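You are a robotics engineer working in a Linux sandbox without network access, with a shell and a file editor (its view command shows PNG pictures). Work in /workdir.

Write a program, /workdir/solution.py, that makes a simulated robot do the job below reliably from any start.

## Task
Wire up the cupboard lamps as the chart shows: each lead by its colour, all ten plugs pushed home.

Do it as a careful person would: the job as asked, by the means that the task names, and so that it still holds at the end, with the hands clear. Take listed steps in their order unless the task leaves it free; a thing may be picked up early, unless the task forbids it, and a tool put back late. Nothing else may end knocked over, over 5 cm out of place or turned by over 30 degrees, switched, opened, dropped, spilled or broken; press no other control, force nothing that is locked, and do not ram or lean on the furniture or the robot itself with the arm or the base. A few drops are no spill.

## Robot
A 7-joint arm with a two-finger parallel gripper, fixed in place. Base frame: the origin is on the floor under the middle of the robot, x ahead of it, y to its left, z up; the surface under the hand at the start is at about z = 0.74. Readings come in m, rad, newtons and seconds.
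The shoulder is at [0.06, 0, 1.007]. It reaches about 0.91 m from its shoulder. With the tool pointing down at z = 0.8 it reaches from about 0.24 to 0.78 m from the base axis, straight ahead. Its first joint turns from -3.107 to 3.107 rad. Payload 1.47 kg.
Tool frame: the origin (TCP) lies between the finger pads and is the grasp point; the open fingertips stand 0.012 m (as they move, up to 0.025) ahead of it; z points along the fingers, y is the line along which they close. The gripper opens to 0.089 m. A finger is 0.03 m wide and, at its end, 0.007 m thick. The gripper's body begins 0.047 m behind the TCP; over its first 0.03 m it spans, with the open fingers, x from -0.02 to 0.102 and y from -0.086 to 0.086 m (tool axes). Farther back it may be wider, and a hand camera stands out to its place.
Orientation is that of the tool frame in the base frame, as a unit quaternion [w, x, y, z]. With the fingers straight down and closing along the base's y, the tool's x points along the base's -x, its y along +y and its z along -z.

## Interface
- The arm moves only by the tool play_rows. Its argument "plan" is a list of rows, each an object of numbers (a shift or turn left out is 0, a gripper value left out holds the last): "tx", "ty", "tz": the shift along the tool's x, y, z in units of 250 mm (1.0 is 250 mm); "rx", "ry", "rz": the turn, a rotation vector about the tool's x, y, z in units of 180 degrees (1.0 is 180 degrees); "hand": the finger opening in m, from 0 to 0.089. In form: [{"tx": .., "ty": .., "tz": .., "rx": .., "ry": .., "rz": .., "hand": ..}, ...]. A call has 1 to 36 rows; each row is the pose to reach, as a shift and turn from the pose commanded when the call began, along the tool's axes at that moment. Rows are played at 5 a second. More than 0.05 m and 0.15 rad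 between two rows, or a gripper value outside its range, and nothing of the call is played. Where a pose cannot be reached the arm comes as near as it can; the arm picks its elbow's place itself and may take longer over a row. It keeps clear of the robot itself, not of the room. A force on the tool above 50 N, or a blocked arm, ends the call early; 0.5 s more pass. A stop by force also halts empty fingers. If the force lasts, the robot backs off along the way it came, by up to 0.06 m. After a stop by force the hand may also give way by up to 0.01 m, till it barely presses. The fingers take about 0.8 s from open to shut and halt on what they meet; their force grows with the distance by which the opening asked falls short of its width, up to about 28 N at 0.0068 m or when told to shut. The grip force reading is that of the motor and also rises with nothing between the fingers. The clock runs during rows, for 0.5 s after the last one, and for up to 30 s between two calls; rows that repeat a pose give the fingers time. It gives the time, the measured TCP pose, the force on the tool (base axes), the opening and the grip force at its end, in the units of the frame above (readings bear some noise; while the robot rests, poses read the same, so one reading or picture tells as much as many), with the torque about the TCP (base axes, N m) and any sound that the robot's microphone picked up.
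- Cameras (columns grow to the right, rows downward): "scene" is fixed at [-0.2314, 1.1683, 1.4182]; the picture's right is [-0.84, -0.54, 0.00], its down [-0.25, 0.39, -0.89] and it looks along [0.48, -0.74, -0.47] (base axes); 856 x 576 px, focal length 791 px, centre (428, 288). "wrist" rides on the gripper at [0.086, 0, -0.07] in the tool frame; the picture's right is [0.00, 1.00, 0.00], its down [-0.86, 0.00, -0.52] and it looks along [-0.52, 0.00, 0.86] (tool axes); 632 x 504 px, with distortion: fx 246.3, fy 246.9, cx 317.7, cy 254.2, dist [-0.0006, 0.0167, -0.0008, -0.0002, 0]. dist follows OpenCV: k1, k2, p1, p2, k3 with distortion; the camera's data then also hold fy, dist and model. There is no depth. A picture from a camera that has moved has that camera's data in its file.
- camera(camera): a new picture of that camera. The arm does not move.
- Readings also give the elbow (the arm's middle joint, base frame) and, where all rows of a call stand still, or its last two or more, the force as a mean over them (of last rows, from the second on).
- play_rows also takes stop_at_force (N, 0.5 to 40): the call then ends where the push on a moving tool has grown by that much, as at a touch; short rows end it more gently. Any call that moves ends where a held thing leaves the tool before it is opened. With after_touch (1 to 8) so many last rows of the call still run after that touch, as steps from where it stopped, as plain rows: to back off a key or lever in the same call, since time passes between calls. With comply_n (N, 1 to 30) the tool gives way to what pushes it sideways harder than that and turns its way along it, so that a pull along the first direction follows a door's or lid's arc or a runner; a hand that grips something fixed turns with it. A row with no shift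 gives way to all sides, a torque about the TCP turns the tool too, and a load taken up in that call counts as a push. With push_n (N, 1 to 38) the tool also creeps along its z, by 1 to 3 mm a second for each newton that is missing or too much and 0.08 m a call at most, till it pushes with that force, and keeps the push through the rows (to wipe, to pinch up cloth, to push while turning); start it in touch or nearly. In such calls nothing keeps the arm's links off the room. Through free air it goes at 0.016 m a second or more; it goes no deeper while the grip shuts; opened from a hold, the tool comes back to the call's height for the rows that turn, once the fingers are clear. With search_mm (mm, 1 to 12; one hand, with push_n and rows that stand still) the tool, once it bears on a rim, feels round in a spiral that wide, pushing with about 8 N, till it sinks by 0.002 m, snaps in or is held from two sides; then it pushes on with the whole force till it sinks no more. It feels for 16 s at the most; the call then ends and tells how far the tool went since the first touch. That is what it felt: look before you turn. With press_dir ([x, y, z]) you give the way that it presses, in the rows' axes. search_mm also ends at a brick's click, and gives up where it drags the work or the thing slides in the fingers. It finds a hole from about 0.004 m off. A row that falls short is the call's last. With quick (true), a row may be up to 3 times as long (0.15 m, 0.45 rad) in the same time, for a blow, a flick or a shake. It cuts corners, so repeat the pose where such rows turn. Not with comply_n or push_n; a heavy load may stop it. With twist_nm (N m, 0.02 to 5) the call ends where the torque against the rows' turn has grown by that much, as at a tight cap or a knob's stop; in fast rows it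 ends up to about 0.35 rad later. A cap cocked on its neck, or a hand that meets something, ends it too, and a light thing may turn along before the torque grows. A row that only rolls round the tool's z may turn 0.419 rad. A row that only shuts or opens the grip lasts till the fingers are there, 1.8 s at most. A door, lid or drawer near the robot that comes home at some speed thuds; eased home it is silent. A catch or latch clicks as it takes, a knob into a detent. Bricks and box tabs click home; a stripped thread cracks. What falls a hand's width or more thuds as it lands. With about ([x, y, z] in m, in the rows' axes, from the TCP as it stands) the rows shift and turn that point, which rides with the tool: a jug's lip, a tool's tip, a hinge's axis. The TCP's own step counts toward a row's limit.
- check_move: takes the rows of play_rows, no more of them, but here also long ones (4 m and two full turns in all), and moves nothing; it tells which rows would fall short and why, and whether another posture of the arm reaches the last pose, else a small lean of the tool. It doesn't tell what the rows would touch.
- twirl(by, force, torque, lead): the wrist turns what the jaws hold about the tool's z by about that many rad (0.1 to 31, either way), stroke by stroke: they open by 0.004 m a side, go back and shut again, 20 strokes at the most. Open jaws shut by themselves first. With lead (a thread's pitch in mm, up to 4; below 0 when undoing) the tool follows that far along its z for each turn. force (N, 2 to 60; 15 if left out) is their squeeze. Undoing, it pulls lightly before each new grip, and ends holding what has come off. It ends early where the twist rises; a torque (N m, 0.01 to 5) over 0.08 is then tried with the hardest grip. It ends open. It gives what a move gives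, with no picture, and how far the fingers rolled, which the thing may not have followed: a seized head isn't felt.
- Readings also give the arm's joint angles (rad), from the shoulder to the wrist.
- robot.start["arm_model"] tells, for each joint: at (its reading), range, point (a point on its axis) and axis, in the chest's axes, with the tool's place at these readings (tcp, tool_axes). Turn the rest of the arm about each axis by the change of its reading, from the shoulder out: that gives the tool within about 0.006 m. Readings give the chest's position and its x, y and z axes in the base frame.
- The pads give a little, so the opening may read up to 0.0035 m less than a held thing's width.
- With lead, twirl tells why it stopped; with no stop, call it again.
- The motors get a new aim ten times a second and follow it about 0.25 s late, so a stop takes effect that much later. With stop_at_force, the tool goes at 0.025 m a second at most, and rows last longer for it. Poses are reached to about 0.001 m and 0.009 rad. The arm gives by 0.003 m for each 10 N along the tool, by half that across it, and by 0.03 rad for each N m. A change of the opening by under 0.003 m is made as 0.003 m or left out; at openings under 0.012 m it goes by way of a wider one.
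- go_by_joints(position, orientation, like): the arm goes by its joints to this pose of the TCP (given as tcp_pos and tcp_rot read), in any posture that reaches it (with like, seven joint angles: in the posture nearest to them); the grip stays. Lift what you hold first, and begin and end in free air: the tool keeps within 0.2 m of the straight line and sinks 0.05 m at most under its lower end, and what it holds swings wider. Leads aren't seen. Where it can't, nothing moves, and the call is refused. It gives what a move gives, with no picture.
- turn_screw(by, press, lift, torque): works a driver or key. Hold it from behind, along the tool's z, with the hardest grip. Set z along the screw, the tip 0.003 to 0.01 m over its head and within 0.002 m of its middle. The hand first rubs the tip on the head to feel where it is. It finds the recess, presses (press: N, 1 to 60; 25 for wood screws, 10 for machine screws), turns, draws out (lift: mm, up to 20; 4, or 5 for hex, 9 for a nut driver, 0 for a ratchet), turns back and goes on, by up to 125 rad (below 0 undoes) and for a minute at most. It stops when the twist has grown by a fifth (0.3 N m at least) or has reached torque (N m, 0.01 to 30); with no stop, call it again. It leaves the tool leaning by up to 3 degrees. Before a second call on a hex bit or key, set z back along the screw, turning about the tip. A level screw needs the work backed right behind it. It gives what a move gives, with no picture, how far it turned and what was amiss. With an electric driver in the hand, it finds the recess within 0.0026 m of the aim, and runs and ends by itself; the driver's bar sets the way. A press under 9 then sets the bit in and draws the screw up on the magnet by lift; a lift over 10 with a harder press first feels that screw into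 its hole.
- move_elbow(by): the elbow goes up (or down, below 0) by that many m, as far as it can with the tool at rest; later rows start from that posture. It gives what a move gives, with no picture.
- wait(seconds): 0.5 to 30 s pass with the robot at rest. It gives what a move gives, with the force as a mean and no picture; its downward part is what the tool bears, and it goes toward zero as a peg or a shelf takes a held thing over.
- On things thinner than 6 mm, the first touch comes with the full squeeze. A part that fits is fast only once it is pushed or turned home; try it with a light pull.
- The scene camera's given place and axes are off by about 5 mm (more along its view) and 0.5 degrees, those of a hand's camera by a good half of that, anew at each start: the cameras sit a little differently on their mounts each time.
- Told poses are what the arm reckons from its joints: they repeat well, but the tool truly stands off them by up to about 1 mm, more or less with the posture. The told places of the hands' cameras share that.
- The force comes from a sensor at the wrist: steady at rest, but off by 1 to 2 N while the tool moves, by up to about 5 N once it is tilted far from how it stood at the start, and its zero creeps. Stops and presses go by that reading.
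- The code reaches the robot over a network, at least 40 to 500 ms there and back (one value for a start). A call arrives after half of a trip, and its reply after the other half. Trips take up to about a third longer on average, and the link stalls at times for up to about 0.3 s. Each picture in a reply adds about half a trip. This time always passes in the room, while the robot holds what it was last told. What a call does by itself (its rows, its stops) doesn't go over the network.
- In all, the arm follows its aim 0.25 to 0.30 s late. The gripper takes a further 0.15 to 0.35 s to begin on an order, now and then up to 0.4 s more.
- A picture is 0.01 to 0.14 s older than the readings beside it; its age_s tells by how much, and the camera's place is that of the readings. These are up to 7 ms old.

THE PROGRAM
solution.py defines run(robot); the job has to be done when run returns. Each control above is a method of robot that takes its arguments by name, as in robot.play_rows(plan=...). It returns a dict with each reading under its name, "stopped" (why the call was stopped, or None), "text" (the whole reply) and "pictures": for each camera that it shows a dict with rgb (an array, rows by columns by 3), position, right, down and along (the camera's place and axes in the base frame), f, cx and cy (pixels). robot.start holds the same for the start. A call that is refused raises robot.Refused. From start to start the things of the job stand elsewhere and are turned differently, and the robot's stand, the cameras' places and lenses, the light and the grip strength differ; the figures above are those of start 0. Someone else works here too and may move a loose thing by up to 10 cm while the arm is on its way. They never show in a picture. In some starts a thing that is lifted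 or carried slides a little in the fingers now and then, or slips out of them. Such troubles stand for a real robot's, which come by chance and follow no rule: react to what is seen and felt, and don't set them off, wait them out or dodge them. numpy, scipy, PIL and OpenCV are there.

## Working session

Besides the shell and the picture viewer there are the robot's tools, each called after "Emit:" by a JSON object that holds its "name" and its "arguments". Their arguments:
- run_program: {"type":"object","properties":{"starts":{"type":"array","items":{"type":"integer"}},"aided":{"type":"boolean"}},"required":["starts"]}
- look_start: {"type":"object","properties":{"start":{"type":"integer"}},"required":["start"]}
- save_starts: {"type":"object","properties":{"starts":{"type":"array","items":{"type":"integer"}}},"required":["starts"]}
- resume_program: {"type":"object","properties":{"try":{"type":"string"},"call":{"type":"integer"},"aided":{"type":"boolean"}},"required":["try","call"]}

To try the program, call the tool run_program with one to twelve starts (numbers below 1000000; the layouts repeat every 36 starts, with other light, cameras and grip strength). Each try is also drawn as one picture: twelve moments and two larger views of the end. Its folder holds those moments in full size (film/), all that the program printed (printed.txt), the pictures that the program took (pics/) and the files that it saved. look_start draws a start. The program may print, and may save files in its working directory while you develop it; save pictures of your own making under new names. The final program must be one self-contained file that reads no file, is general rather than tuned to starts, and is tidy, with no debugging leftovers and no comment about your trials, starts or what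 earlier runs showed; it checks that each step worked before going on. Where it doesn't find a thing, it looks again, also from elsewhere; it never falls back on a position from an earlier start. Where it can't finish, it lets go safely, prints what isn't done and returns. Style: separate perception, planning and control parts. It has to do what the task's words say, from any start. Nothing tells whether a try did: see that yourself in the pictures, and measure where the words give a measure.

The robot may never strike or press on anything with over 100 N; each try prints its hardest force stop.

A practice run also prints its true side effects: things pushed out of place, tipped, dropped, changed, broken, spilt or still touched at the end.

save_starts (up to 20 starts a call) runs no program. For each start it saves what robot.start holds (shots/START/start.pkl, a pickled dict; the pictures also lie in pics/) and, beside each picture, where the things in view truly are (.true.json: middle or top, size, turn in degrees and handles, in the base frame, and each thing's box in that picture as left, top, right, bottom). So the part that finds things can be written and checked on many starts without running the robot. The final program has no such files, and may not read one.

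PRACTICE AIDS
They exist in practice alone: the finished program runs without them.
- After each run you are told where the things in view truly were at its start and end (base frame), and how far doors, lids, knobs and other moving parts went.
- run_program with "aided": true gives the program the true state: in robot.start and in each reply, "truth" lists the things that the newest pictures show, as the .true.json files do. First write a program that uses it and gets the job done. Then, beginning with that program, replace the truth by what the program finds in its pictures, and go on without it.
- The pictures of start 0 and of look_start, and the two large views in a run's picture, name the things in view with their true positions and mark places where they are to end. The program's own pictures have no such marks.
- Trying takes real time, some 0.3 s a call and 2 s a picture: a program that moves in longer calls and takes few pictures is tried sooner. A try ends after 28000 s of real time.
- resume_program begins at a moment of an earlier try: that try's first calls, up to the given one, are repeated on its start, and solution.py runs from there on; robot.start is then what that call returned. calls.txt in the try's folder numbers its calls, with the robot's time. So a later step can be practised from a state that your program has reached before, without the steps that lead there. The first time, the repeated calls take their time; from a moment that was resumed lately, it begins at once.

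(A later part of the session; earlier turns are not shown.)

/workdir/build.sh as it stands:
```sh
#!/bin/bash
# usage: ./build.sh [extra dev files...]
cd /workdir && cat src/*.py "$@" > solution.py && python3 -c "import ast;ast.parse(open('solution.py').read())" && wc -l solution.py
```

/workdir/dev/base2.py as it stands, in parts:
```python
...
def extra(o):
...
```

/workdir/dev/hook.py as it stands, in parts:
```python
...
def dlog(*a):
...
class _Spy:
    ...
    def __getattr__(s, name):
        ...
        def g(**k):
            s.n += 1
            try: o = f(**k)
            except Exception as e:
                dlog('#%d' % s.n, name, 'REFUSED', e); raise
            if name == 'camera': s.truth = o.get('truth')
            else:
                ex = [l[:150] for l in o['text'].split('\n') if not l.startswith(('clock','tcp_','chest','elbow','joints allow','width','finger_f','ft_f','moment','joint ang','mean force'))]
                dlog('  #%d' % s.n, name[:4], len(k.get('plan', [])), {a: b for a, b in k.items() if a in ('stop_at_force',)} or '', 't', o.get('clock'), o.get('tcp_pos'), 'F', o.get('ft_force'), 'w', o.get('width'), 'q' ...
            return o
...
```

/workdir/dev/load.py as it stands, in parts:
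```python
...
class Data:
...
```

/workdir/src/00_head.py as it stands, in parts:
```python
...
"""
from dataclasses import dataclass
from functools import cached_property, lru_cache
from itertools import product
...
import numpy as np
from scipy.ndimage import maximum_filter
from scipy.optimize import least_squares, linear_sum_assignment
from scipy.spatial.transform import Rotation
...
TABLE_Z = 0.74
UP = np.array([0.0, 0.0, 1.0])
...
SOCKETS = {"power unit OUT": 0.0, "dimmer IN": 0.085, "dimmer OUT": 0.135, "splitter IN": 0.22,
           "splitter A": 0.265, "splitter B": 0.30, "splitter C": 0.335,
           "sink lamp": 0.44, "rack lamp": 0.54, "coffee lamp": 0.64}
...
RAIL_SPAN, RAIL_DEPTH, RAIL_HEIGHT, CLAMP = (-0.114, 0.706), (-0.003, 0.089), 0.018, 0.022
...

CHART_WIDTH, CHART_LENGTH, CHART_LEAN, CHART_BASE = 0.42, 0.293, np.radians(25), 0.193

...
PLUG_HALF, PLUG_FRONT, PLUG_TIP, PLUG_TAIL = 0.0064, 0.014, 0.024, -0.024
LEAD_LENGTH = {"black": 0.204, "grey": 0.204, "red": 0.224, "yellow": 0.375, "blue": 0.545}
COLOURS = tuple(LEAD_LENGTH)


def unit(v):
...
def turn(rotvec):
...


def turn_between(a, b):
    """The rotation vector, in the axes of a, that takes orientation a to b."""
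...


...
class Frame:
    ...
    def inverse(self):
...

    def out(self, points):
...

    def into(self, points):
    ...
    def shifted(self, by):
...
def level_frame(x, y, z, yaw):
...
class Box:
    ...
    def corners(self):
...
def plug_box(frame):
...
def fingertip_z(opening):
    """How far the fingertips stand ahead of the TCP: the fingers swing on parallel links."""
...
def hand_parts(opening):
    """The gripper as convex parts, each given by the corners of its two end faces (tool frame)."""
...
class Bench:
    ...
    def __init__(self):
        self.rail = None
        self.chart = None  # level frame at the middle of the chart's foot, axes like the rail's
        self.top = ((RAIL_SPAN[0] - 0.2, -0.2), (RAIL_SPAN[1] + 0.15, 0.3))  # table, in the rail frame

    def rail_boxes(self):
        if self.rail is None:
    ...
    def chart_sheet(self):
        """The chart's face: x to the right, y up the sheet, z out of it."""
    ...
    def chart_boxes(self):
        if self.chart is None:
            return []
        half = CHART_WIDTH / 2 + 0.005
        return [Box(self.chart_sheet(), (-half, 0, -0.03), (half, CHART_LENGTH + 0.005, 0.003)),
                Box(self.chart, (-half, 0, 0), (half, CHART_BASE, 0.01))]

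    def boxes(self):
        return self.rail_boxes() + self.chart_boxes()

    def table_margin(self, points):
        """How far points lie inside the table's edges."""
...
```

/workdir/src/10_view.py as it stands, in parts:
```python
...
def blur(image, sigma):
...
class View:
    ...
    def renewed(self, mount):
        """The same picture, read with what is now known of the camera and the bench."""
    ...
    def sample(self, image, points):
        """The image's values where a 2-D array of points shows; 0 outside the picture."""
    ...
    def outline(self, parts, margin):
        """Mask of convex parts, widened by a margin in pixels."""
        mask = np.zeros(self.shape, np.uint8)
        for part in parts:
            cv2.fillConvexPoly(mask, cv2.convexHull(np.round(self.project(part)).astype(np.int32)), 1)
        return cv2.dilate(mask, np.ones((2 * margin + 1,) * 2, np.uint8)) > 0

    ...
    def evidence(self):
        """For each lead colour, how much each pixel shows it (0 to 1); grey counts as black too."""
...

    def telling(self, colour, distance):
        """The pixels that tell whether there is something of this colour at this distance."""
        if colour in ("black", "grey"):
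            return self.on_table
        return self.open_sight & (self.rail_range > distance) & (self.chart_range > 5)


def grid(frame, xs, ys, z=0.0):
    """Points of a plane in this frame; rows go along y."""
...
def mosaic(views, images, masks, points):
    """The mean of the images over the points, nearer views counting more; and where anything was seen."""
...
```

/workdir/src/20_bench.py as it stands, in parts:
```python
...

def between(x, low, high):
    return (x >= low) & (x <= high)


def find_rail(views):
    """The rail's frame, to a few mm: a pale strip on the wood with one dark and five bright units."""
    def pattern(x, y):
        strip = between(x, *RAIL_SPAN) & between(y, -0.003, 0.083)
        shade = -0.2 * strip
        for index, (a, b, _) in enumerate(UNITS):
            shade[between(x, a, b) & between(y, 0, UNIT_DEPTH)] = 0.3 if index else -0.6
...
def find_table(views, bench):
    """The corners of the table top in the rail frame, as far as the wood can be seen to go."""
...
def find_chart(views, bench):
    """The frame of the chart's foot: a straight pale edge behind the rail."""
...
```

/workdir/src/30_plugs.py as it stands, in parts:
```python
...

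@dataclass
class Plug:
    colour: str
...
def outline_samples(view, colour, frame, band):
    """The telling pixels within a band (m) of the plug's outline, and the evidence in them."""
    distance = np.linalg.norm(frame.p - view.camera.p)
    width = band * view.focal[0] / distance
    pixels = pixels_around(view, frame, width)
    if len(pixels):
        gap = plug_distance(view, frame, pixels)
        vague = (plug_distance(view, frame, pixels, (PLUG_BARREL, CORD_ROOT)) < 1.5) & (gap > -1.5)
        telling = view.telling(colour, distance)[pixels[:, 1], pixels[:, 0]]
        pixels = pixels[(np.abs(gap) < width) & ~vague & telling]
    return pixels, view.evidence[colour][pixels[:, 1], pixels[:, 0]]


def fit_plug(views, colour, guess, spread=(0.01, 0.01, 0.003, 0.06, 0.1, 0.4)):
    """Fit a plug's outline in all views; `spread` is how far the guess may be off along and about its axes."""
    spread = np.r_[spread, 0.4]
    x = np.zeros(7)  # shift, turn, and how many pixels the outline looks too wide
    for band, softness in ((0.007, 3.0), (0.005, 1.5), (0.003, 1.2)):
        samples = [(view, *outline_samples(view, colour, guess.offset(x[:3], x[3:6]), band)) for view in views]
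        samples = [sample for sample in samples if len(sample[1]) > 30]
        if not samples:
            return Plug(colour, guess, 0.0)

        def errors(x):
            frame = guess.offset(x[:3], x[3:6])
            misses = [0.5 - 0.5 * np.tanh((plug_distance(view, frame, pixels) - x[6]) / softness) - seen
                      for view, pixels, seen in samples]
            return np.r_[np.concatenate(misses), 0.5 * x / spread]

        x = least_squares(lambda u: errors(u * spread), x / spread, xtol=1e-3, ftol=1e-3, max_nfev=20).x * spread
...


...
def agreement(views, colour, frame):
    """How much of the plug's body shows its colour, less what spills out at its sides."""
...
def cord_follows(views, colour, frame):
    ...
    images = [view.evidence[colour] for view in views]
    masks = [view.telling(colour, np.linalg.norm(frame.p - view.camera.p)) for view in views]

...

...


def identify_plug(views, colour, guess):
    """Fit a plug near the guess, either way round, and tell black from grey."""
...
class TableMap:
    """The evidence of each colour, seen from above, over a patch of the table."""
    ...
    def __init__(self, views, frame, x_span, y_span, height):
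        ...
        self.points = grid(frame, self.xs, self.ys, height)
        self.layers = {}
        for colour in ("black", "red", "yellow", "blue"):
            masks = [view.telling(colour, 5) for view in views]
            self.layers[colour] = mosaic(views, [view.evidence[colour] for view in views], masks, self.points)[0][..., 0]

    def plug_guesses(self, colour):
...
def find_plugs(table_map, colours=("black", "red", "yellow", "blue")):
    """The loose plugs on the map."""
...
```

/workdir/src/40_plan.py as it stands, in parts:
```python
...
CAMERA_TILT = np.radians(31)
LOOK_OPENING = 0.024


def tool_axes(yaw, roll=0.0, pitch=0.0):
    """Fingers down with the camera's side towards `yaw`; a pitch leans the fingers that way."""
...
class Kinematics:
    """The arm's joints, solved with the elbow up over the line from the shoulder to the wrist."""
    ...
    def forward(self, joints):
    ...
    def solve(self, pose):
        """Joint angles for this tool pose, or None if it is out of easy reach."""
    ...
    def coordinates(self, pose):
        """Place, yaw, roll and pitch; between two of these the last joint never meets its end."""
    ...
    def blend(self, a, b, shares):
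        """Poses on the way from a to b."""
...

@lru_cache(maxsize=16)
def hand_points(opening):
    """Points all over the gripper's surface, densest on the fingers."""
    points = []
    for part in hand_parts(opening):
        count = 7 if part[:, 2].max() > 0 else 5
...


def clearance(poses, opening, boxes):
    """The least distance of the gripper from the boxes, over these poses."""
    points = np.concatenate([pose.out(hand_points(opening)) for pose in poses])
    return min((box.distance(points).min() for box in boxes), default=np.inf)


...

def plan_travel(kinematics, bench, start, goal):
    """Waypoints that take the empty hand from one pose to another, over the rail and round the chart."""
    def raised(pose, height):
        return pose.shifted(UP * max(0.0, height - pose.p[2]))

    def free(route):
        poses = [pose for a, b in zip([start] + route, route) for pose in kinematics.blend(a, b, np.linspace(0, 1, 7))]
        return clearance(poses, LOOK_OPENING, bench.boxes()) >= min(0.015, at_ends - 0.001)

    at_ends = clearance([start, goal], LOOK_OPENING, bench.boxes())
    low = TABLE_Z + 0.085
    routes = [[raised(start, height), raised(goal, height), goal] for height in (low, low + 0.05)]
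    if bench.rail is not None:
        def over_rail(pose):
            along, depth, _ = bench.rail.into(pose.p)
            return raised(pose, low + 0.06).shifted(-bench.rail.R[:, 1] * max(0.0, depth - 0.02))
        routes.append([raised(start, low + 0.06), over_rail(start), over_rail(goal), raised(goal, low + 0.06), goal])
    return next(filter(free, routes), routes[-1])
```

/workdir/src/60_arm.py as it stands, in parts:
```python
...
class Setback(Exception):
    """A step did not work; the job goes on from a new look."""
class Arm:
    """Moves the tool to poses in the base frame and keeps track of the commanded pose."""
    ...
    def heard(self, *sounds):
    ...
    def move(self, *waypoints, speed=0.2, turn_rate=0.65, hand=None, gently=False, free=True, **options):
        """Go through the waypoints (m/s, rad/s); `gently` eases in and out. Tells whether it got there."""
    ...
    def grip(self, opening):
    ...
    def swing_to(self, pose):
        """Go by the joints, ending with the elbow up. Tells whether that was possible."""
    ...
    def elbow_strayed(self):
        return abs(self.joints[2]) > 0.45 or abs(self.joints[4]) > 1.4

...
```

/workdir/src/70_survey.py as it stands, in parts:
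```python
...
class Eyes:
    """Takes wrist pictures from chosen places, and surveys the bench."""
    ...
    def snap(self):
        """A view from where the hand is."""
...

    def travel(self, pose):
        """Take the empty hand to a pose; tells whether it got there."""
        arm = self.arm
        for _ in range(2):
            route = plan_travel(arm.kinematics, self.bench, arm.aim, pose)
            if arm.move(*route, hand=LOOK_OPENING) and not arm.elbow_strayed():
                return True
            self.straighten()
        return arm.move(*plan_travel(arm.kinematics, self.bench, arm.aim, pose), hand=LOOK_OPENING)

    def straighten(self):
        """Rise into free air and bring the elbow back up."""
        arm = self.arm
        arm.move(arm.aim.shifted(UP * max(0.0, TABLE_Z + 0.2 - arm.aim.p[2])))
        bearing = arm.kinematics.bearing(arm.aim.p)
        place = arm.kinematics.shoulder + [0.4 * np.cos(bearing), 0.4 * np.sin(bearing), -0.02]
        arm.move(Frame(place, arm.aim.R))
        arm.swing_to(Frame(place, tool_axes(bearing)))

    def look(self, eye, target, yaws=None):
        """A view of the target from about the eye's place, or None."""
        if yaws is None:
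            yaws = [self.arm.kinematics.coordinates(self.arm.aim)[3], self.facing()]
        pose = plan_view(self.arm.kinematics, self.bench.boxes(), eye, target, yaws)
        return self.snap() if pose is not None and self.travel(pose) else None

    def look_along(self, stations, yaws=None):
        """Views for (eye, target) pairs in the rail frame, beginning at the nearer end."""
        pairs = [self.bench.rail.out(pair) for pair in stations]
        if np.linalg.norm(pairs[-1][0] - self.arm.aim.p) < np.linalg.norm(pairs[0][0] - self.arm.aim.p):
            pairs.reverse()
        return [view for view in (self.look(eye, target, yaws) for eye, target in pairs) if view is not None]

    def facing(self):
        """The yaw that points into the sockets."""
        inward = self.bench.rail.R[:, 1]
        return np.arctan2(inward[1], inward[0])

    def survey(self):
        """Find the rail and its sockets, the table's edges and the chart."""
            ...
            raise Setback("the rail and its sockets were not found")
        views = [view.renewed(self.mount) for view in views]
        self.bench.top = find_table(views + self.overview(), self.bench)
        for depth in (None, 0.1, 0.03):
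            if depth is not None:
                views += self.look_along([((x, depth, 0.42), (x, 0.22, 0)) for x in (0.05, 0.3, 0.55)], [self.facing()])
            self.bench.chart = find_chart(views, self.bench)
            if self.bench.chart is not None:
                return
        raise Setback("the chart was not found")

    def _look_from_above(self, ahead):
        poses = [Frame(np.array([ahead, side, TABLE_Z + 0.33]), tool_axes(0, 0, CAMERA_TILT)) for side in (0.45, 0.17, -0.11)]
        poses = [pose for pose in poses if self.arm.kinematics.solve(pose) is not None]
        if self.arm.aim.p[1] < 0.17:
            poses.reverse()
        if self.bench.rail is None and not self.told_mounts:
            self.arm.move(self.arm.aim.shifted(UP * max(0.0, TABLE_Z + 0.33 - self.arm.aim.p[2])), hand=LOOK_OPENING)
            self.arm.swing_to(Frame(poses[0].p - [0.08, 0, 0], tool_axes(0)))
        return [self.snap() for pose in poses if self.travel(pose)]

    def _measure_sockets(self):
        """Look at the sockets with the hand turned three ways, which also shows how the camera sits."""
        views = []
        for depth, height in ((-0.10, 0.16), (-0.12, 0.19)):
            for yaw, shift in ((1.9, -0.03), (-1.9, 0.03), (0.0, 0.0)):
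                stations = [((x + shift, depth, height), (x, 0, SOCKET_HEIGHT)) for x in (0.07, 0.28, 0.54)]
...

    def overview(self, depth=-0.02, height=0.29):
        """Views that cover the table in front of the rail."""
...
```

View /workdir/v/a.png

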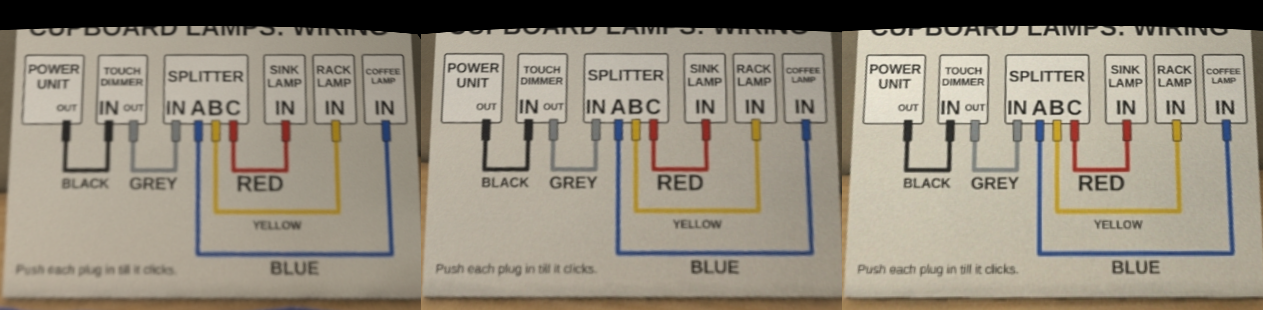

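```bash
cd /workdir && python3 - <<'E'
def sub(p, a, b, n=1):
    s=open(p).read(); assert a in s, (p, a); open(p,'w').write(s.replace(a,b) if n==0 else s.replace(a,b,n))
h='src/00_head.py'
sub(h,"CHART_WIDTH, CHART_LENGTH, CHART_LEAN, CHART_BASE = 0.42, 0.293, np.radians(25), 0.193","CHART_WIDTH, CHART_LENGTH, CHART_LEAN, CHART_BASE = 0.42, 0.305, np.radians(30), 0.193")
sub(h,"(half, CHART_LENGTH + 0.005, 0.003))","(half, CHART_LENGTH + 0.005, 0.006))")
sub(h,"COLOURS = tuple(LEAD_LENGTH)\n","COLOURS = tuple(LEAD_LENGTH)\nOPENING = 0.022  # of the empty hand\n")
sub(h,"""  # table, in the rail frame
""","""  # table, in the rail frame
        self.plugged = {}  # socket: colour of the plug in it
""")
sub(h,"""        return self.rail_boxes() + self.chart_boxes()
""","""        return self.rail_boxes() + self.chart_boxes() + [plug_box(self.seat(socket)) for socket in self.plugged]
""")
sub(h,"from dataclasses import dataclass\n","from collections import Counter\nfrom dataclasses import dataclass\n")
sub(h,"from scipy.ndimage import maximum_filter\n","from scipy.ndimage import label, maximum_filter\n")
sub(h,"""@dataclass
class Frame:""","""def between(x, low, high):
    return (x >= low) & (x <= high)


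def heading(direction):
    return np.arctan2(direction[1], direction[0])


@dataclass
class Frame:""")
b='src/20_bench.py'
sub(b,"""def between(x, low, high):
    return (x >= low) & (x <= high)


""","")
open(b,'a').write('''INKS = {"black": (0.82, 0.82, 0.8), "grey": (0.36, 0.33, 0.28), "red": (0.2, 0.8, 0.78),
        "yellow": (0.0, 0.2, 0.8), "blue": (0.82, 0.6, 0.2)}  # the share of red, green and blue light they take


def read_chart(view, sheet):
    """For each colour, the two sockets that the chart joins with it; None if it can't be read.

    The chart draws the terminals side by side in the order of the sockets, each with its lead below it.
    """
    points = grid(sheet, np.arange(-0.19, 0.2, 0.001), np.arange(0.11, 0.21, 0.001))
    picture = blur(view.sample(view.rgb, points), 0.6)
    paper = blur(cv2.morphologyEx(picture, cv2.MORPH_CLOSE, np.ones((31, 31), np.uint8)), 3)
    names = [colour for colour in COLOURS for _ in range(2)]
    votes = Counter()
    for row in 1 - picture / np.maximum(paper, 1):
        strength = row.max(axis=1)
        strokes, count = label(strength > 0.2)
        if count == len(SOCKETS):
            inks = np.array([row[np.argmax(strength * (strokes == i + 1))] for i in range(count)])
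            misfit = np.linalg.norm(inks[:, None] - [INKS[name] for name in names], axis=2)
            terminals, choices = linear_sum_assignment(misfit)
            if misfit[terminals, choices].max() < 0.45:
                votes[tuple(names[i] for i in choices)] += 1
    if not votes or max(votes.values()) < max(6, 0.8 * sum(votes.values())):
        return None
    colours = max(votes, key=votes.get)
    return {colour: [socket for socket, c in zip(SOCKETS, colours) if c == colour] for colour in COLOURS}


''')
v='src/10_view.py'
sub(v,'''    def telling(self, colour, distance):
        """The pixels that tell whether there is something of this colour at this distance."""
        if colour in ("black", "grey"):
            return self.on_table
        return self.open_sight & (self.rail_range > distance) & (self.chart_range > 5)
''','''    def telling(self, colour, place=None):
        """The pixels that tell whether something of this colour is at this place, or on the table."""
        if colour in ("black", "grey"):
            mask = self.on_table
        else:
            distance = 5 if place is None else np.linalg.norm(place - self.camera.p)
            mask = self.open_sight & (self.rail_range > distance) & (self.chart_range > 5)
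        seats = [self.bench.seat(socket) for socket in self.bench.plugged]
        others = [plug_box(seat).corners() for seat in seats if place is None or np.linalg.norm(seat.p - place) > 0.015]
        return mask & ~self.outline(others, 2)
''')
sub(v,'''        for part in parts:
            cv2.fillConvexPoly''','''        for part in parts:
            if self.camera.into(part)[:, 2].max() > 0.02:
                cv2.fillConvexPoly''')
g='src/30_plugs.py'
sub(g,"""    distance = np.linalg.norm(frame.p - view.camera.p)
    width = band * view.focal[0] / distance
""","""    width = band * view.focal[0] / np.linalg.norm(frame.p - view.camera.p)
""")
sub(g,"view.telling(colour, distance)","view.telling(colour, frame.p)",0)
sub(g,"view.telling(colour, np.linalg.norm(frame.p - view.camera.p))","view.telling(colour, frame.p)")
sub(g,"spread=(0.01, 0.01, 0.003, 0.06, 0.1, 0.4)","spread=(0.01, 0.01, 0.0003, 0.01, 0.01, 0.4)")
sub(g,'''        self.layers = {}
        for colour in ("black", "red", "yellow", "blue"):
            masks = [view.telling(colour, 5) for view in views]
            self.layers[colour] = mosaic(views, [view.evidence[colour] for view in views], masks, self.points)[0][..., 0]
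''','''        self.layers = {colour: self._layer(colour, [view.evidence[colour] for view in views]) for colour in COLOURS}

    def _layer(self, colour, images):
        return mosaic(self.views, images, [view.telling(colour) for view in self.views], self.points)[0][..., 0]

    def taken(self, but=None):
        """The points of the table on which something lies, but for the lead of one colour."""
        dark = self._layer("black", [view.darkness for view in self.views]) > 0.38
        layers = dict(self.layers, black=self.layers["black"] * dark,
                      grey=self.layers["grey"] * ~maximum_filter(dark, 5))
        return self.points[np.max([layers[colour] for colour in COLOURS if colour != but], axis=0) > 0.35]
''')
p='src/40_plan.py'
sub(p,"LOOK_OPENING = 0.024\n","")
s=open(p).read().replace("LOOK_OPENING","OPENING").replace("clearance([pose], OPENING, boxes)","clearance([pose], boxes)").replace("clearance(poses, OPENING, bench","clearance(poses, bench").replace("clearance([start, goal], OPENING, bench","clearance([start, goal], bench")
s=s.replace("def clearance(poses, opening, boxes):","def clearance(poses, boxes):").replace("pose.out(hand_points(opening))","pose.out(hand_points())").replace("hand_points(OPENING)","hand_points()")
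s=s.replace("@lru_cache(maxsize=16)\ndef hand_points(opening):","@lru_cache(maxsize=1)\ndef hand_points():").replace("for part in hand_parts(opening):","for part in hand_parts(OPENING):")
s=s.replace('''def plan_travel(kinematics, bench, start, goal):
    """Waypoints that take the empty hand from one pose to another, over the rail and round the chart."""
    def raised(pose, height):
        return pose.shifted(UP * max(0.0, height - pose.p[2]))

''','''def raised(pose, height):
    return pose.shifted(UP * max(0.0, height - pose.p[2]))


def swing_is_free(kinematics, bench, joints, goal):
    """Whether the hand stays clear when all joints turn evenly from these angles to those of the goal."""
    last = kinematics.solve(goal)
    if last is None:
        return False
    poses = [kinematics.forward(angles)[0] for angles in np.linspace(joints, last, 15)]
    lowest = min(pose.out(hand_points())[:, 2].min() for pose in poses)
    return lowest > TABLE_Z + 0.075 and clearance(poses, bench.boxes()) > 0.025


def plan_travel(kinematics, bench, start, goal):
    """Waypoints that take the empty hand from one pose to another, over the rail and round the chart."""
''')
open(p,'w').write(s)
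a='src/60_arm.py'
sub(a,"return abs(self.joints[2]) > 0.45 or abs(self.joints[4]) > 1.4","return abs(self.joints[2]) > 0.4")
u='src/70_survey.py'
s=open(u).read().replace("LOOK_OPENING","OPENING")
i=s.index("    def travel(self, pose):"); j=s.index("    def look(self, eye")
s=s[:i]+'''    def travel(self, pose):
        """Take the empty hand to a pose; tells whether it got there."""
        arm = self.arm
        joints = arm.kinematics.solve(pose)
        if joints is None:
            return False
        change = np.abs(joints - arm.joints)
        if arm.elbow_strayed() or change[0] > 0.3 or change[6] > 1.0:
            self._swing_near(pose)
        if np.linalg.norm(arm.aim.p - pose.p) < 0.001 and np.linalg.norm(turn_between(arm.aim.R, pose.R)) < 0.01:
            return True
        return arm.move(*plan_travel(arm.kinematics, self.bench, arm.aim, pose), hand=OPENING)

    def _swing_near(self, pose):
        """Go by the joints to the pose or above it, if need be by way of a pose near the robot."""
        arm, kinematics = self.arm, self.arm.kinematics

        def drawn_in(pose):
            bearing = kinematics.bearing(pose.p)
            place = kinematics.shoulder + [0.36 * np.cos(bearing), 0.36 * np.sin(bearing), -0.03]
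            return Frame(place, tool_axes(kinematics.coordinates(pose)[3]))

        def swing(*goals):
            return any(swing_is_free(kinematics, self.bench, arm.joints, goal) and arm.swing_to(goal) for goal in goals)

        above = [raised(pose, TABLE_Z + height) for height in (0.125, 0.18)]
        if arm.aim.p[2] < TABLE_Z + 0.12:
            arm.move(raised(arm.aim, TABLE_Z + 0.125))
        if not swing(*above):
            if not swing(drawn_in(pose), drawn_in(arm.aim)):
                arm.move(*plan_travel(kinematics, self.bench, arm.aim, drawn_in(arm.aim)))
            swing(*above, drawn_in(pose))

'''+s[j:]
s=s.replace('''        inward = self.bench.rail.R[:, 1]
        return np.arctan2(inward[1], inward[0])
''','''        return heading(self.bench.rail.R[:, 1])
''')
s=s.replace('''        if self.bench.rail is None and not self.told_mounts:
            self.arm.move(self.arm.aim.shifted(UP * max(0.0, TABLE_Z + 0.33 - self.arm.aim.p[2])), hand=OPENING)
            self.arm.swing_to(Frame(poses[0].p - [0.08, 0, 0], tool_axes(0)))
''','''        self.arm.move(raised(self.arm.aim, TABLE_Z + 0.33), hand=OPENING)
''')
s=s.replace("for yaw, shift in ((1.9, -0.03), (-1.9, 0.03), (0.0, 0.0)):","for yaw, shift in ((1.9, -0.03), (-1.9, 0.03)):")
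s=s.replace('''        views = [view.renewed(self.mount) for view in views]
        self.bench.top = find_table(views + self.overview(), self.bench)
        for depth in (None, 0.1, 0.03):
            if depth is not None:
                views += self.look_along([((x, depth, 0.42), (x, 0.22, 0)) for x in (0.05, 0.3, 0.55)], [self.facing()])
            self.bench.chart = find_chart(views, self.bench)
            if self.bench.chart is not None:
                return
        raise Setback("the chart was not found")
''','''        views = [view.renewed(self.mount) for view in views]
        self.bench.top = find_table(views, self.bench)
        self.bench.chart = find_chart(views, self.bench)

    def locate_chart(self):
        for depth in (0.06, 0.0):
            views = self.look_along([((x, depth, 0.4), (x, 0.18, 0)) for x in (0.08, 0.32, 0.56)], [self.facing()])
            chart = find_chart(views, self.bench) if views else None
            if chart is not None:
                self.bench.chart = chart
                return
        raise Setback("the chart was not found")

    def read_chart(self):
        """The wiring that the chart shows."""
        for attempt, eye in enumerate([(0, 0.2, 0.3), (0, 0.3, 0.25), (0.06, 0.16, 0.33), (-0.06, 0.24, 0.26)] * 2):
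            if self.bench.chart is None or attempt in (2, 4):
                self.locate_chart()
            sheet = self.bench.chart_sheet()
            view = self.look(sheet.out(eye), sheet.out([0, 0.16, 0]), [self.facing()])
            wiring = view and read_chart(view, sheet)
            if wiring:
                return wiring
        raise Setback("the chart could not be read")
''')
i=s.index("    def overview(self")
s=s[:i]+'''    def map_front(self, shift=0.0):
        """A map of the table between the rail and the robot."""
        stations = [((x + shift, -0.04, 0.29), (x + shift, -0.11, 0)) for x in (-0.06, 0.17, 0.4, 0.63)]
        (left, front), (right, _) = self.bench.top
        return self._map(self.look_along(stations, [self.facing()]), (left, right), (front, 0.1))

    def map_back(self, shift=0.0):
        """A map of the table behind the rail."""
        self.locate_chart()
        stations = [((x + shift, 0.15, 0.3), (x + shift, 0.16, 0)) for x in (-0.02, 0.2, 0.42, 0.64)]
        (left, _), (right, back) = self.bench.top
        return self._map(self.look_along(stations, [self.facing()]), (left, right), (0.0, back))

    def _map(self, views, x_span, y_span):
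        if not views:
            raise Setback("no viewpoint could be reached")
        return TableMap(views, self.bench.rail, x_span, y_span, PLUG_HALF)


'''
open(u,'w').write(s)
E
cat > src/50_work.py <<'E'
# ======================================================================================
# Planning: grasps, the order of work and where loose ends are laid
# ======================================================================================

STANDOFF = 0.016  # how far from home a plug waits in front of its socket
CARRY = 0.04  # how far above the sockets it is carried
BEND = 0.035  # radius with which a cord droops
LEANS = [(0, 0), (0.18, 0), (0.32, 0), (0, 0.13), (0, -0.13), (0.2, 0.15), (0.2, -0.15), (0, 0.24), (0, -0.24),
         (-0.2, 0), (0.32, 0.24), (0.32, -0.24), (-0.2, 0.24), (-0.2, -0.24), (0.5, 0), (-0.4, 0)]  # pitch, roll


@dataclass
class Grasp:
    tool: Frame  # where the jaws close
    held: Frame  # the plug in the tool's frame
    cost: float

    def hover(self):
        return self.tool.offset((0, 0, -0.055))


def fingertips():
    """The corners of the fingertips, open and shut on a plug."""
    return np.array([(x, side * (opening / 2 + out), fingertip_z(opening)) for x in (-0.015, 0.015)
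                     for side in (-1, 1) for opening in (OPENING, 2 * PLUG_HALF) for out in (0, 0.007)])


def grasp_pose(frame, pitch, roll, floor):
    """The tool pose and the held plug's frame, with the fingers `floor` above the plug's underside.

    The fingers stay behind the plug's front, so that it can go all the way home.
    """
    yaw = heading(frame.R[:, 0])
    plug = Frame(frame.p, turn([0, 0, yaw]) @ turn([roll, 0, 0]))
    axes = tool_axes(yaw, roll, pitch)
    behind = 0.006 + 0.03 * max(0.0, -pitch)
    tool = Frame(plug.out([-behind, 0, 0]) - axes[:, 2] * fingertip_z(OPENING), axes)
    lowest = tool.out(fingertips())[:, 2].min()
    tool = tool.shifted(plug.R[:, 2] * (frame.p[2] - PLUG_HALF + floor - lowest) / np.cos(roll))
    return tool, tool.inverse() @ plug


def clutter(frame, taken):
    """The area (cm²) that other things take where the fingers come down beside a plug."""
    along, across, _ = frame.into(taken).T
    return (between(along, -0.023, 0.011) & between(np.abs(across), 0.0095, 0.0195)).sum() * (100 * TableMap.STEP) ** 2


def plan_insertion(kinematics, bench, socket, held):
    """The plug's frame when home, rolled as far as the arm's reach needs; None if it is out of reach."""
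    for roll in (0, 0.12, -0.12, 0.24, -0.24, 0.36, -0.36, 0.5, -0.5):
        seat = bench.seat(socket).offset(rotvec=(roll, 0, 0))
        way = [seat.offset((0.004, 0, 0)), seat.offset((-STANDOFF, 0, 0)).shifted(UP * CARRY)]
        if all(kinematics.solve(frame @ held.inverse()) is not None for frame in way):
            return seat
    return None


def plan_grasp(kinematics, bench, frame, taken, others, sockets=()):
    """The most upright grasp of a lying plug that has room and that reaches the sockets, or None."""
    crowd = clutter(frame, taken)
    floor = 0.0045 if crowd > 0.12 else 0.001
    boxes = [plug_box(other.frame) for other in others if np.linalg.norm(other.frame.p - frame.p) > 0.008]
    for pitch, roll in LEANS:
        tool, held = grasp_pose(frame, pitch, roll, floor if roll == 0 else min(floor, 0.003))
        grasp = Grasp(tool, held, 3 * abs(pitch) + 10 * abs(roll) + 2 * min(crowd, 1.5))
        way = [tool, tool.offset((0, 0, -0.025)), grasp.hover()]
        if (clearance(way, bench.boxes()) > 0.002 and clearance(way, boxes) > 0.0005
                and all(kinematics.solve(pose) is not None for pose in way[::2])
                and all(plan_insertion(kinematics, bench, socket, held) for socket in sockets)):
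            return grasp
    return None


def loop_distance(bench, colour, sockets, points):
    """How far points lie from the curve in which a lead will hang between its sockets."""
    a, b = sorted(SOCKETS[socket] for socket in sockets)
    cord, span = LEAD_LENGTH[colour] + 2 * PLUG_TAIL, b - a
    sag = 0.5 * np.sqrt(max(cord ** 2 - span ** 2, 0.0))
    angles = np.linspace(0, np.pi, 40)
    curve = np.c_[a + span * (1 - np.cos(angles)) / 2, -0.038 - 0.7 * sag * np.sin(angles)]
    local = bench.rail.into(np.reshape(points, (-1, 3)))[:, :2]
    return np.linalg.norm(local[:, None] - curve, axis=2).min(axis=1)


def room_around(frame, taken):
    """How far the nearest other thing is from a plug lying here."""
    return plug_box(frame).distance(np.c_[taken[:, :2], np.full(len(taken), frame.p[2])]).min(initial=1.0)


def plan_landings(kinematics, bench, colour, sockets, taken):
    """(socket, frame) pairs, best first: where the first plug goes and where the other one is laid meanwhile."""
    options = []
    for (first, second), angle, slack in product((sockets, sockets[::-1]), np.radians(np.arange(6, 62, 3)), (0.04, 0.06)):
        way = np.array([np.sign(SOCKETS[second] - SOCKETS[first]) * np.cos(angle), -np.sin(angle), 0])
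        place = np.array([SOCKETS[first], -0.05, PLUG_HALF]) + way * (LEAD_LENGTH[colour] - slack)
        frame = bench.rail.offset(place, (0, 0, heading(way)))
        rooms = np.array([room_around(frame, taken), -place[1] - 0.05, bench.table_margin(frame.p) - 0.025])
        if rooms[1:].min() > 0.01:
            options.append((np.exp(-rooms / 0.025).sum() + 2 * slack, first, second, frame))
    for _, first, second, frame in sorted(options, key=lambda option: option[0]):
        grasp = plan_grasp(kinematics, bench, frame, taken[:0], [], [second])
        if grasp is not None and grasp.cost < 1.5:
            yield first, frame


def hanging(colour, spot, yaw, pitch):
    """The frame of a held plug when the tip of the lead's other plug hangs at the spot."""
    back = -PLUG_TAIL * np.cos(pitch) + BEND * (1 - np.sin(pitch))
    drop = LEAD_LENGTH[colour] - PLUG_TAIL * np.sin(pitch) + BEND * (np.cos(pitch) + pitch - np.pi / 2)
    level = Frame(spot, turn([0, 0, yaw]))
    return level.offset((back, 0, drop), (0, -pitch, 0))


def plan_lay(kinematics, bench, colour, start, held, tail, landing, goal):
    """Tool poses that lift a lead clear, move it over the landing and lay it out towards the goal.

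    `tail` is where its other plug lies. Returns the poses of the lift and those that follow, or None.
    """
    along, depth, _ = bench.rail.into((2 * start.p + tail) / 3)
    behind_rail = max(bench.rail.into(start.p)[1], bench.rail.into(tail)[1]) > 0
    if bench.rail.into(start.p)[1] > 0:
        origin = bench.rail.out([along, RAIL_DEPTH[1] + 0.04, 0.1])
    else:
        origin = bench.rail.out([along, np.clip(depth, bench.top[0][1] + 0.09, -0.08), 0.1 if behind_rail else 0.04])
    spot = landing.out([PLUG_TIP, 0, 0])
    stages = [origin, np.r_[spot[:2], origin[2]], spot]
    bearing, inward = kinematics.bearing(spot), heading(bench.rail.R[:, 1])
    laying = heading(-landing.R[:, 0])
    for pitch, yaw, rise in product((0, 0.5, 0.9, 1.3), (laying, inward, bearing, None), (0.05, 0.12)):
        hangs = [hanging(colour, stage, kinematics.bearing(stage) if yaw is None else yaw, pitch) @ held.inverse()
                 for stage in stages]
        way = [start, start.shifted(UP * rise), *hangs, goal]
        poses = [pose for a, b in zip(way, way[1:]) for pose in kinematics.blend(a, b, np.linspace(0.2, 1, 5))]
        if all(kinematics.solve(pose) is not None for pose in hangs + poses) and clearance(poses, bench.boxes()) > 0.008:
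            return way[1:3], way[3:]
    return None


def plan_parking(kinematics, bench, socket, held, taken):
    """A free place near a socket where a held plug can be put down, to be taken afresh."""
    options = []
    for shift, depth in product(np.arange(-0.06, 0.061, 0.015), np.arange(0.055, 0.13, 0.015)):
        frame = bench.rail.offset((SOCKETS[socket] + shift, -depth, PLUG_HALF), (0, 0, np.pi / 2))
        options.append((np.exp(-room_around(frame, taken) / 0.015) + 3 * np.hypot(shift, depth - 0.07), frame))
    for _, frame in sorted(options, key=lambda option: option[0]):
        tool = frame @ held.inverse()
        if clearance([tool], bench.boxes()) > 0.004 and kinematics.solve(tool) is not None:
            return frame
    return None


def rank_plugs(kinematics, bench, wiring, plugs, table_map, misses):
    """The loose plugs that can be taken, best first: half-done leads, then short ones that cover nothing."""
    ranked = []
    taken = table_map.taken()
    for plug in plugs:
        free = [socket for socket in wiring[plug.colour] if socket not in bench.plugged]
        grasp = free and plan_grasp(kinematics, bench, plug.frame, taken, plugs)
        if grasp:
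            others = [other.frame.p for other in plugs if other.colour != plug.colour]
            covered = (loop_distance(bench, plug.colour, wiring[plug.colour], others) < 0.025).sum()
            missed = sum(np.linalg.norm(place - plug.frame.p) < 0.02 for place in misses)
            cost = grasp.cost + 20 * LEAD_LENGTH[plug.colour] + 1.5 * covered + 3 * missed - 10 * (len(free) == 1)
            ranked.append((cost, plug))
    return [plug for _, plug in sorted(ranked, key=lambda pair: pair[0])]


E
cat > src/80_job.py <<'E'
# ======================================================================================
# Control: handling plugs
# ======================================================================================

class Hand:
    """Takes, carries, inserts and lets go of one plug at a time."""

    SNAG = 12.0  # N; more than this on the way means that the cord is caught
    SEARCH = [(0, 0), (0, -2), (0, 2), (2, 0), (-2, 0), (0, -4), (0, 4), (2, -2.5), (-2, -2.5), (2, 2.5), (-2, 2.5)]

    def __init__(self, eyes):
        self.eyes, self.arm, self.bench = eyes, eyes.arm, eyes.bench
        self.colour = self.held = None

    def holding(self):
        return between(self.arm.width, 0.0095, 0.016)

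    def plug_frame(self):
        return self.arm.pose @ self.held

    def take(self, plug, others, sockets):
        """Look at a plug from close by, grip it and lift it a little."""
        arm, eyes = self.arm, self.eyes
        yaw = heading(plug.frame.R[:, 0])
        view = eyes.look(plug.frame.p + UP * 0.17, plug.frame.p, [yaw, yaw + 0.3, yaw - 0.3])
        views = [view] if view else []
        for _ in range(2):
            if views:
                plug = self._recognise(views, plug)
                taken = TableMap(views[:1], plug.frame, (-0.04, 0.03), (-0.03, 0.03), -0.004).taken()
            else:
                taken = np.zeros((0, 3))
            grasp = (plan_grasp(arm.kinematics, self.bench, plug.frame, taken, others, sockets)
                     or plan_grasp(arm.kinematics, self.bench, plug.frame, taken, others))
            if grasp is None:
                raise Setback(f"no room to take the {plug.colour} plug")
            if len(views) > bool(view):
                break
            if not eyes.travel(grasp.hover()):
                raise Setback(f"the {plug.colour} plug is out of reach")
            views.append(eyes.snap())
        arm.move(grasp.hover(), grasp.tool.offset((0, 0, -0.02)), speed=0.08)
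        arm.move(grasp.tool, speed=0.015, stop_at_force=5, free=False)
        if np.linalg.norm(arm.pose.p - grasp.tool.p) > 0.004:
            raise Setback(f"the fingers met something above the {plug.colour} plug")
        self.colour, self.held = plug.colour, arm.pose.inverse() @ grasp.tool @ grasp.held
        self.held.p[1] = 0.0
        self.held.R = grasp.held.R
        arm.grip(0.0)
        if not self.holding():
            raise Setback(f"the fingers did not close on the {plug.colour} plug")
        self.carry(arm.aim.offset((0, 0, -0.045)), careful=True)

    @staticmethod
    def _recognise(views, plug):
        found = identify_plug(views, plug.colour, plug.frame)
        latest = agreement(views[-1:], found.colour, found.frame)
        if found.colour != plug.colour or min(found.match, latest) < 0.45:
            raise Setback(f"the {plug.colour} plug is not where it was")
        return found

    def carry(self, *poses, careful=False, speed=0.1):
        """Move the held plug through tool poses; a careful move stops if the cord catches."""
        options = {"stop_at_force": self.SNAG} if careful else {"gently": True}
        arrived = self.arm.move(*poses, speed=speed, turn_rate=0.5, **options)
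        if not self.holding():
            raise Setback(f"the {self.colour} plug slipped out of the fingers")
        if not arrived:
            raise Setback(f"the {self.colour} lead could not be moved on")

    def before(self, seat):
        """The tool pose with the plug above its waiting place."""
        return seat.offset((-STANDOFF, 0, 0)).shifted(UP * CARRY) @ self.held.inverse()

    def depth(self, seat):
        """How far the barrel's tip is beyond the socket's face."""
        return seat.into(self.plug_frame().p)[0] + PLUG_TIP - PLUG_FRONT

    def insert(self, seat):
        """Feel for the socket's hole and push the plug home."""
        arm = self.arm

        def tool(back, offset):
            return seat.offset((-back, offset[0] / 1000, offset[1] / 1000)) @ self.held.inverse()

        self.carry(tool(STANDOFF, (0, 0)), careful=True)
        depths = {}
        for offset in self.SEARCH:
            depths[offset] = self._probe(seat, tool(0.0135, offset), tool(0.0045, offset))
            best = max(depths, key=depths.get)
            if depths[best] > min(0.0022, min(depths.values()) + 0.0018):
                break
        else:
            arm.move(tool(STANDOFF, offset), speed=0.02)
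            return False
        if best != offset:
            self._probe(seat, tool(0.0135, best), tool(0.0045, best))
        return self._push(seat, tool(-0.006, best))

    def _probe(self, seat, start, end):
        arm = self.arm
        back = seat.R[:, 0] * (seat.into(start.p) - seat.into(arm.aim.p))[0]
        arm.move(arm.aim.shifted(back), start, speed=0.015)
        arm.move(end, speed=0.005, stop_at_force=6, free=False)
        if not self.holding():
            raise Setback(f"the {self.colour} plug slipped out of the fingers")
        return self.depth(seat)

    def _push(self, seat, end):
        arm = self.arm
        rest = arm.force
        for limit in (24, 8, 6):
            arm.move(end, speed=0.005, stop_at_force=limit, free=False)
            if arm.heard("snap", "click"):
                return True
        return False

    def let_go(self):
        """Ease off, open the fingers and draw them back."""
        arm = self.arm
        arm.move(arm.pose, speed=0.02, free=False)
        arm.grip(OPENING)
        arm.move(arm.aim.offset((0, 0, -0.055)), speed=0.08)
        self.colour = self.held = None

    def put_down(self, frame):
        """Lay the held plug on the table."""
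        tool = frame @ self.held.inverse()
        self.carry(raised(tool, self.arm.aim.p[2]), careful=True)
        self.arm.move(tool.shifted(UP * 0.001), speed=0.025, stop_at_force=4, free=False)
        self.let_go()


# ======================================================================================
# Control: the job
# ======================================================================================

class Job:
    MOST_STEPS = 40

    def __init__(self, robot):
        self.arm = Arm(robot)
        self.eyes = Eyes(self.arm)
        self.hand = Hand(self.eyes)
        self.bench, self.kinematics = self.eyes.bench, self.arm.kinematics
        self.wiring = None
        self.misses = []  # places at which taking a plug failed

    def free_sockets(self, colour):
        return [socket for socket in self.wiring[colour] if socket not in self.bench.plugged]

    def run(self):
        self.eyes.survey()
        self.wiring = self.eyes.read_chart()
        for _ in range(self.MOST_STEPS):
            if len(self.bench.plugged) == len(SOCKETS):
                break
            try:
                self.step()
            except Setback as setback:
                print(f"Trying again: {setback}.")
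                self.recover()
        self.arm.move(raised(self.arm.aim, TABLE_Z + 0.25))

    def step(self):
        """Plug in one more plug."""
        front = self.eyes.map_front()
        plugs = find_plugs(front)
        ranked = rank_plugs(self.kinematics, self.bench, self.wiring, plugs, front, self.misses)
        if not ranked:
            back = self.eyes.map_back()
            plugs += find_plugs(back)
            ranked = rank_plugs(self.kinematics, self.bench, self.wiring, plugs, back, self.misses)
        if not ranked:
            raise Setback("no plug can be taken")
        plug = ranked[0]
        sockets, taken = self.free_sockets(plug.colour), front.taken(but=plug.colour)
        self.misses.append(plug.frame.p)
        self.hand.take(plug, plugs, sockets)
        self.eyes.snap()
        if len(sockets) == 2:
            socket, seat = self.lay_out(plug, plugs, taken)
        else:
            socket, = sockets
            seat = plan_insertion(self.kinematics, self.bench, socket, self.hand.held)
            goal = self.hand.before(seat)
            self.hand.carry(raised(self.arm.aim, goal.p[2]), goal, careful=True)
        self.eyes.snap()
        if not self.hand.insert(seat):
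            self.hand.put_down(plan_parking(self.kinematics, self.bench, socket, self.hand.held, taken))
            raise Setback("the plug did not go in")
        self.hand.let_go()
        self.bench.plugged[socket] = plug.colour
        self.misses.pop()

    def lay_out(self, plug, plugs, taken):
        """Lift the held lead clear, and lay it so that its other plug lies free."""
        hand = self.hand
        mates = [other.frame.p for other in plugs if other.colour == plug.colour and other is not plug]
        tail = mates[0] if mates else plug.frame.out([-LEAD_LENGTH[plug.colour] / 2, 0, 0])
        for socket, landing in plan_landings(self.kinematics, self.bench, plug.colour, self.wiring[plug.colour], taken):
            seat = plan_insertion(self.kinematics, self.bench, socket, hand.held)
            way = seat and plan_lay(self.kinematics, self.bench, plug.colour, self.arm.aim, hand.held, tail, landing,
                                    hand.before(seat))
            if way:
                lift, rest = way
                hand.carry(*lift, careful=True)
                for pose in rest:
                    hand.carry(pose)
                return socket, seat
        raise Setback(f"no way was found to lay out the {plug.colour} lead")

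    def recover(self):
        if self.hand.holding() and self.hand.held is not None:
            low = self.arm.aim.shifted(UP * (TABLE_Z + PLUG_HALF - self.hand.plug_frame().p[2]))
            self.arm.move(low, stop_at_force=4, free=False)
        self.hand.let_go()


def run(robot):
    Job(robot).run()
E
cat >> dev/hook.py <<'E'
def _fmt(x):
    if isinstance(x, Frame): return 'F(%s ypr%s)' % (np.round(x.p, 4).tolist(), np.degrees(Rotation.from_matrix(x.R).as_euler('ZYX')).round(0).tolist())
    if isinstance(x, Plug): return '%s %s m%.2f' % (x.colour, _fmt(x.frame), x.match)
    if isinstance(x, Grasp): return 'G(%s c%.1f)' % (_fmt(x.tool), x.cost)
    if isinstance(x, (list, tuple)): return '[' + ', '.join(_fmt(y) for y in x[:12]) + ']'
    if isinstance(x, np.ndarray): return str(np.round(x, 4).tolist()) if x.size < 8 else 'arr'
    if isinstance(x, (float, np.floating)): return '%.4f' % x
    if isinstance(x, (str, int, bool, np.bool_, dict, type(None))): return str(x)
    return '_'
def _trace(owner, name, args=None):
    f = globals()[name] if owner is None else getattr(owner, name)
    static = owner is not None and isinstance(owner.__dict__[name], staticmethod)
    def g(*a, **k):
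        shown = ' '.join(_fmt(a[i]) for i in (args or ()) if i < len(a))
        try: r = f(*a, **k)
        except Setback as e:
            dlog('!', name, shown, 'SETBACK', e); raise
        dlog('>', name, shown, '->', _fmt(r)); return r
    if owner is None: globals()[name] = g
    else: setattr(owner, name, staticmethod(g) if static else g)
exec(TRACES) if 'TRACES' in globals() else None
E
cat > dev/traces.py <<'E'

TRACES = '''
for o, n, a in [(Eyes,'read_chart',()), (None,'find_plugs',()), (Hand,'_recognise',()), (Hand,'take',(1,)), (None,'plan_lay',(2,6)), (Hand,'_probe',()), (Hand,'_push',()), (Hand,'insert',(1,)), (Job,'lay_out',()), (Job,'step',()), (Hand,'put_down',(1,))]:
    _trace(o, n, a)
'''
E
./build.sh dev/traces.py dev/hook.py
cat > /tmp/a.py <<'E'
exec(open('/workdir/dev/load.py').read())
import time
for s in (0,1,5,11,21,27):
    D=Data(f'/workdir/runs/010_start{s}'); b=D.bench; n=D.extra['n_survey']
    k=Kinematics(pickle.load(open(f'/workdir/shots/{s}/start.pkl','rb')))
    if s in (0,1,27): W=read_chart(D.view(n),b.chart_sheet()); print(W)
    t0=time.time()
    M=TableMap([D.view(i) for i in range(n-4,n)],b.rail,(-0.28,0.88),(-0.24,0.1),PLUG_HALF); P=find_plugs(M)
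    R=rank_plugs(k,b,W,P,M,[]); print(s,len(P),[p.colour for p in R],time.time()-t0)
    T=[t for v in D.D['views'] for t in (v['truth'] or []) if t['name']=='blue plug']
    c=min(T,key=lambda t:t['centre'][1])['centre']; P+=[Plug('blue',level_frame(*c,-np.pi/2),1)]
    for col in COLOURS:
        p=[q for q in P if q.colour==col][0]; t0=time.time()
        g=plan_grasp(k,b,p.frame,M.taken(),P,W[col]) or plan_grasp(k,b,p.frame,M.taken(),P)
        if g is None: print('  nograsp',col); continue
        for i,(so,l) in enumerate(plan_landings(k,b,col,W[col],M.taken(but=col))):
            seat=plan_insertion(k,b,so,g.held)
            way=seat and plan_lay(k,b,col,g.tool.offset((0,0,-0.045)),g.held,p.frame.out([-LEAD_LENGTH[col],0,0]),l,seat.offset((-STANDOFF,0,0)).shifted(UP*CARRY)@g.held.inverse())
            if way: print('  ',col,round(g.cost,1),i,so,b.rail.into(l.p)[:2].round(2),k.coordinates(way[0][1]).round(2),round(time.time()-t0,1)); break
        else: print('  nolay',col,time.time()-t0)
E
python3 /tmp/a.py
```

```text
1600 solution.py
{'black': ['power unit OUT', 'dimmer IN'], 'grey': ['dimmer OUT', 'splitter IN'], 'red': ['splitter C', 'sink lamp'], 'yellow': ['splitter B', 'rack lamp'], 'blue': ['splitter A', 'coffee lamp']}
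0 8 ['grey', 'grey', 'black', 'black', 'red', 'red', 'yellow', 'yellow'] 3.1957008838653564
   black 0.0 0 dimmer IN [-0.07 -0.11] [ 0.3   0.28  0.98 -1.2   0.   -0.  ] 0.2
   grey 0.0 0 dimmer OUT [ 0.27 -0.15] [ 0.33  0.44  0.98  0.94  0.   -0.  ] 0.2
   red 0.0 0 splitter C [ 0.49 -0.14] [ 0.38  0.07  1.    1.05  0.   -0.  ] 0.2
   yellow 0.0 0 splitter B [ 0.62 -0.14] [ 0.36  0.03  1.15  1.31  0.   -0.  ] 0.2
   blue 0.0 0 splitter A [ 0.76 -0.13] [0.56 0.11 1.41 0.   0.   0.9 ] 0.2
{'black': ['power unit OUT', 'dimmer IN'], 'grey': ['dimmer OUT', 'splitter IN'], 'red': ['splitter C', 'sink lamp'], 'yellow': ['splitter B', 'rack lamp'], 'blue': ['splitter A', 'coffee lamp']}
1 8 ['black', 'black', 'grey', 'red', 'grey', 'yellow', 'yellow', 'red'] 2.713454008102417
   black 0.5 0 dimmer IN [-0.04 -0.15] [ 0.44  0.53  0.99 -0.89  0.    0.18] 0.2
   grey 0.0 0 dimmer OUT [ 0.26 -0.15] [ 0.47  0.52  0.98 -0.    0.   -0.  ] 0.2
   red 4.3 0 sink lamp [ 0.28 -0.14] [ 0.48  0.12  1.01 -1.05  0.   -0.  ] 0.2
   yellow 0.0 0 splitter B [ 0.62 -0.14] [ 0.46  0.02  1.15  1.31  0.   -0.  ] 0.2
   blue 0.0 0 splitter A [ 0.76 -0.15] [ 0.66  0.18  1.41 -0.    0.    0.9 ] 0.2
5 8 ['grey', 'grey', 'red', 'red', 'black', 'black', 'yellow', 'yellow'] 2.8992605209350586
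   black 2.1 0 dimmer IN [-0.07 -0.11] [ 0.57  0.51  1.01 -0.    0.    0.7 ] 0.3
   grey 0.0 0 splitter IN [ 0.08 -0.14] [ 0.52  0.3   0.98 -1.    0.   -0.  ] 0.2
   red 0.8 0 sink lamp [ 0.26 -0.09] [ 0.54  0.07  1.01 -1.36  0.   -0.  ] 0.2
   yellow 0.0 0 splitter B [ 0.63 -0.12] [ 0.52  0.26  1.15  1.36  0.   -0.  ] 0.2
   blue 2.4 0 splitter A [ 0.76 -0.13] [ 0.74  0.13  1.41 -0.    0.    1.3 ] 0.3
11 8 ['black', 'black', 'grey', 'red', 'grey', 'red', 'yellow', 'yellow'] 2.442026138305664
   black 0.0 0 power unit OUT [ 0.15 -0.11] [0.45 0.57 1.   1.21 0.   0.5 ] 0.2
   grey 0.5 0 dimmer OUT [ 0.21 -0.17] [0.49 0.57 1.   0.52 0.   0.68] 0.3
   red 0.2 0 splitter C [ 0.48 -0.16] [ 0.47  0.12  1.    0.94  0.   -0.  ] 0.2
   yellow 0.1 0 splitter B [ 0.62 -0.14] [ 0.47  0.22  1.15  1.31  0.   -0.  ] 0.2
   blue 0.0 0 splitter A [ 0.76 -0.13] [0.7  0.07 1.41 0.   0.   1.3 ] 0.3
21 8 ['grey', 'black', 'black', 'red', 'grey', 'red', 'yellow', 'yellow'] 2.505343437194824
   black 0.0 0 power unit OUT [ 0.14 -0.13] [ 0.46  0.49  0.98  1.05  0.   -0.  ] 0.2
   grey 0.5 0 dimmer OUT [ 0.27 -0.1 ] [ 0.47  0.58  0.99  1.2  -0.    0.18] 0.2
   red 0.2 0 sink lamp [ 0.27 -0.12] [ 0.42  0.06  1.   -1.15  0.   -0.  ] 0.2
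   yellow 0.0 0 rack lamp [ 0.21 -0.12] [ 0.42 -0.13  1.15 -1.36  0.   -0.  ] 0.2
   blue 0.0 0 splitter A [ 0.77 -0.1 ] [0.66 0.16 1.41 0.   0.   0.9 ] 0.2
{'black': ['power unit OUT', 'dimmer IN'], 'grey': ['dimmer OUT', 'splitter IN'], 'red': ['splitter C', 'sink lamp'], 'yellow': ['splitter B', 'rack lamp'], 'blue': ['splitter A', 'coffee lamp']}
27 8 ['black', 'black', 'grey', 'red', 'grey', 'yellow', 'yellow'] 2.258528709411621
   black 1.3 0 power unit OUT [ 0.13 -0.15] [ 0.36  0.52  0.99  0.94  0.   -0.  ] 0.2
   grey 0.5 0 dimmer OUT [ 0.27 -0.14] [0.41 0.62 1.   0.99 0.   0.68] 0.2
   red 1.3 0 sink lamp [ 0.28 -0.13] [ 0.42  0.23  1.01 -1.1   0.   -0.  ] 0.2
   yellow 0.0 0 splitter B [ 0.62 -0.14] [ 0.41  0.03  1.15  1.31  0.   -0.  ] 0.2
   blue 0.0 0 splitter A [ 0.76 -0.13] [ 0.61  0.25  1.41 -0.    0.    0.9 ] 0.2
```

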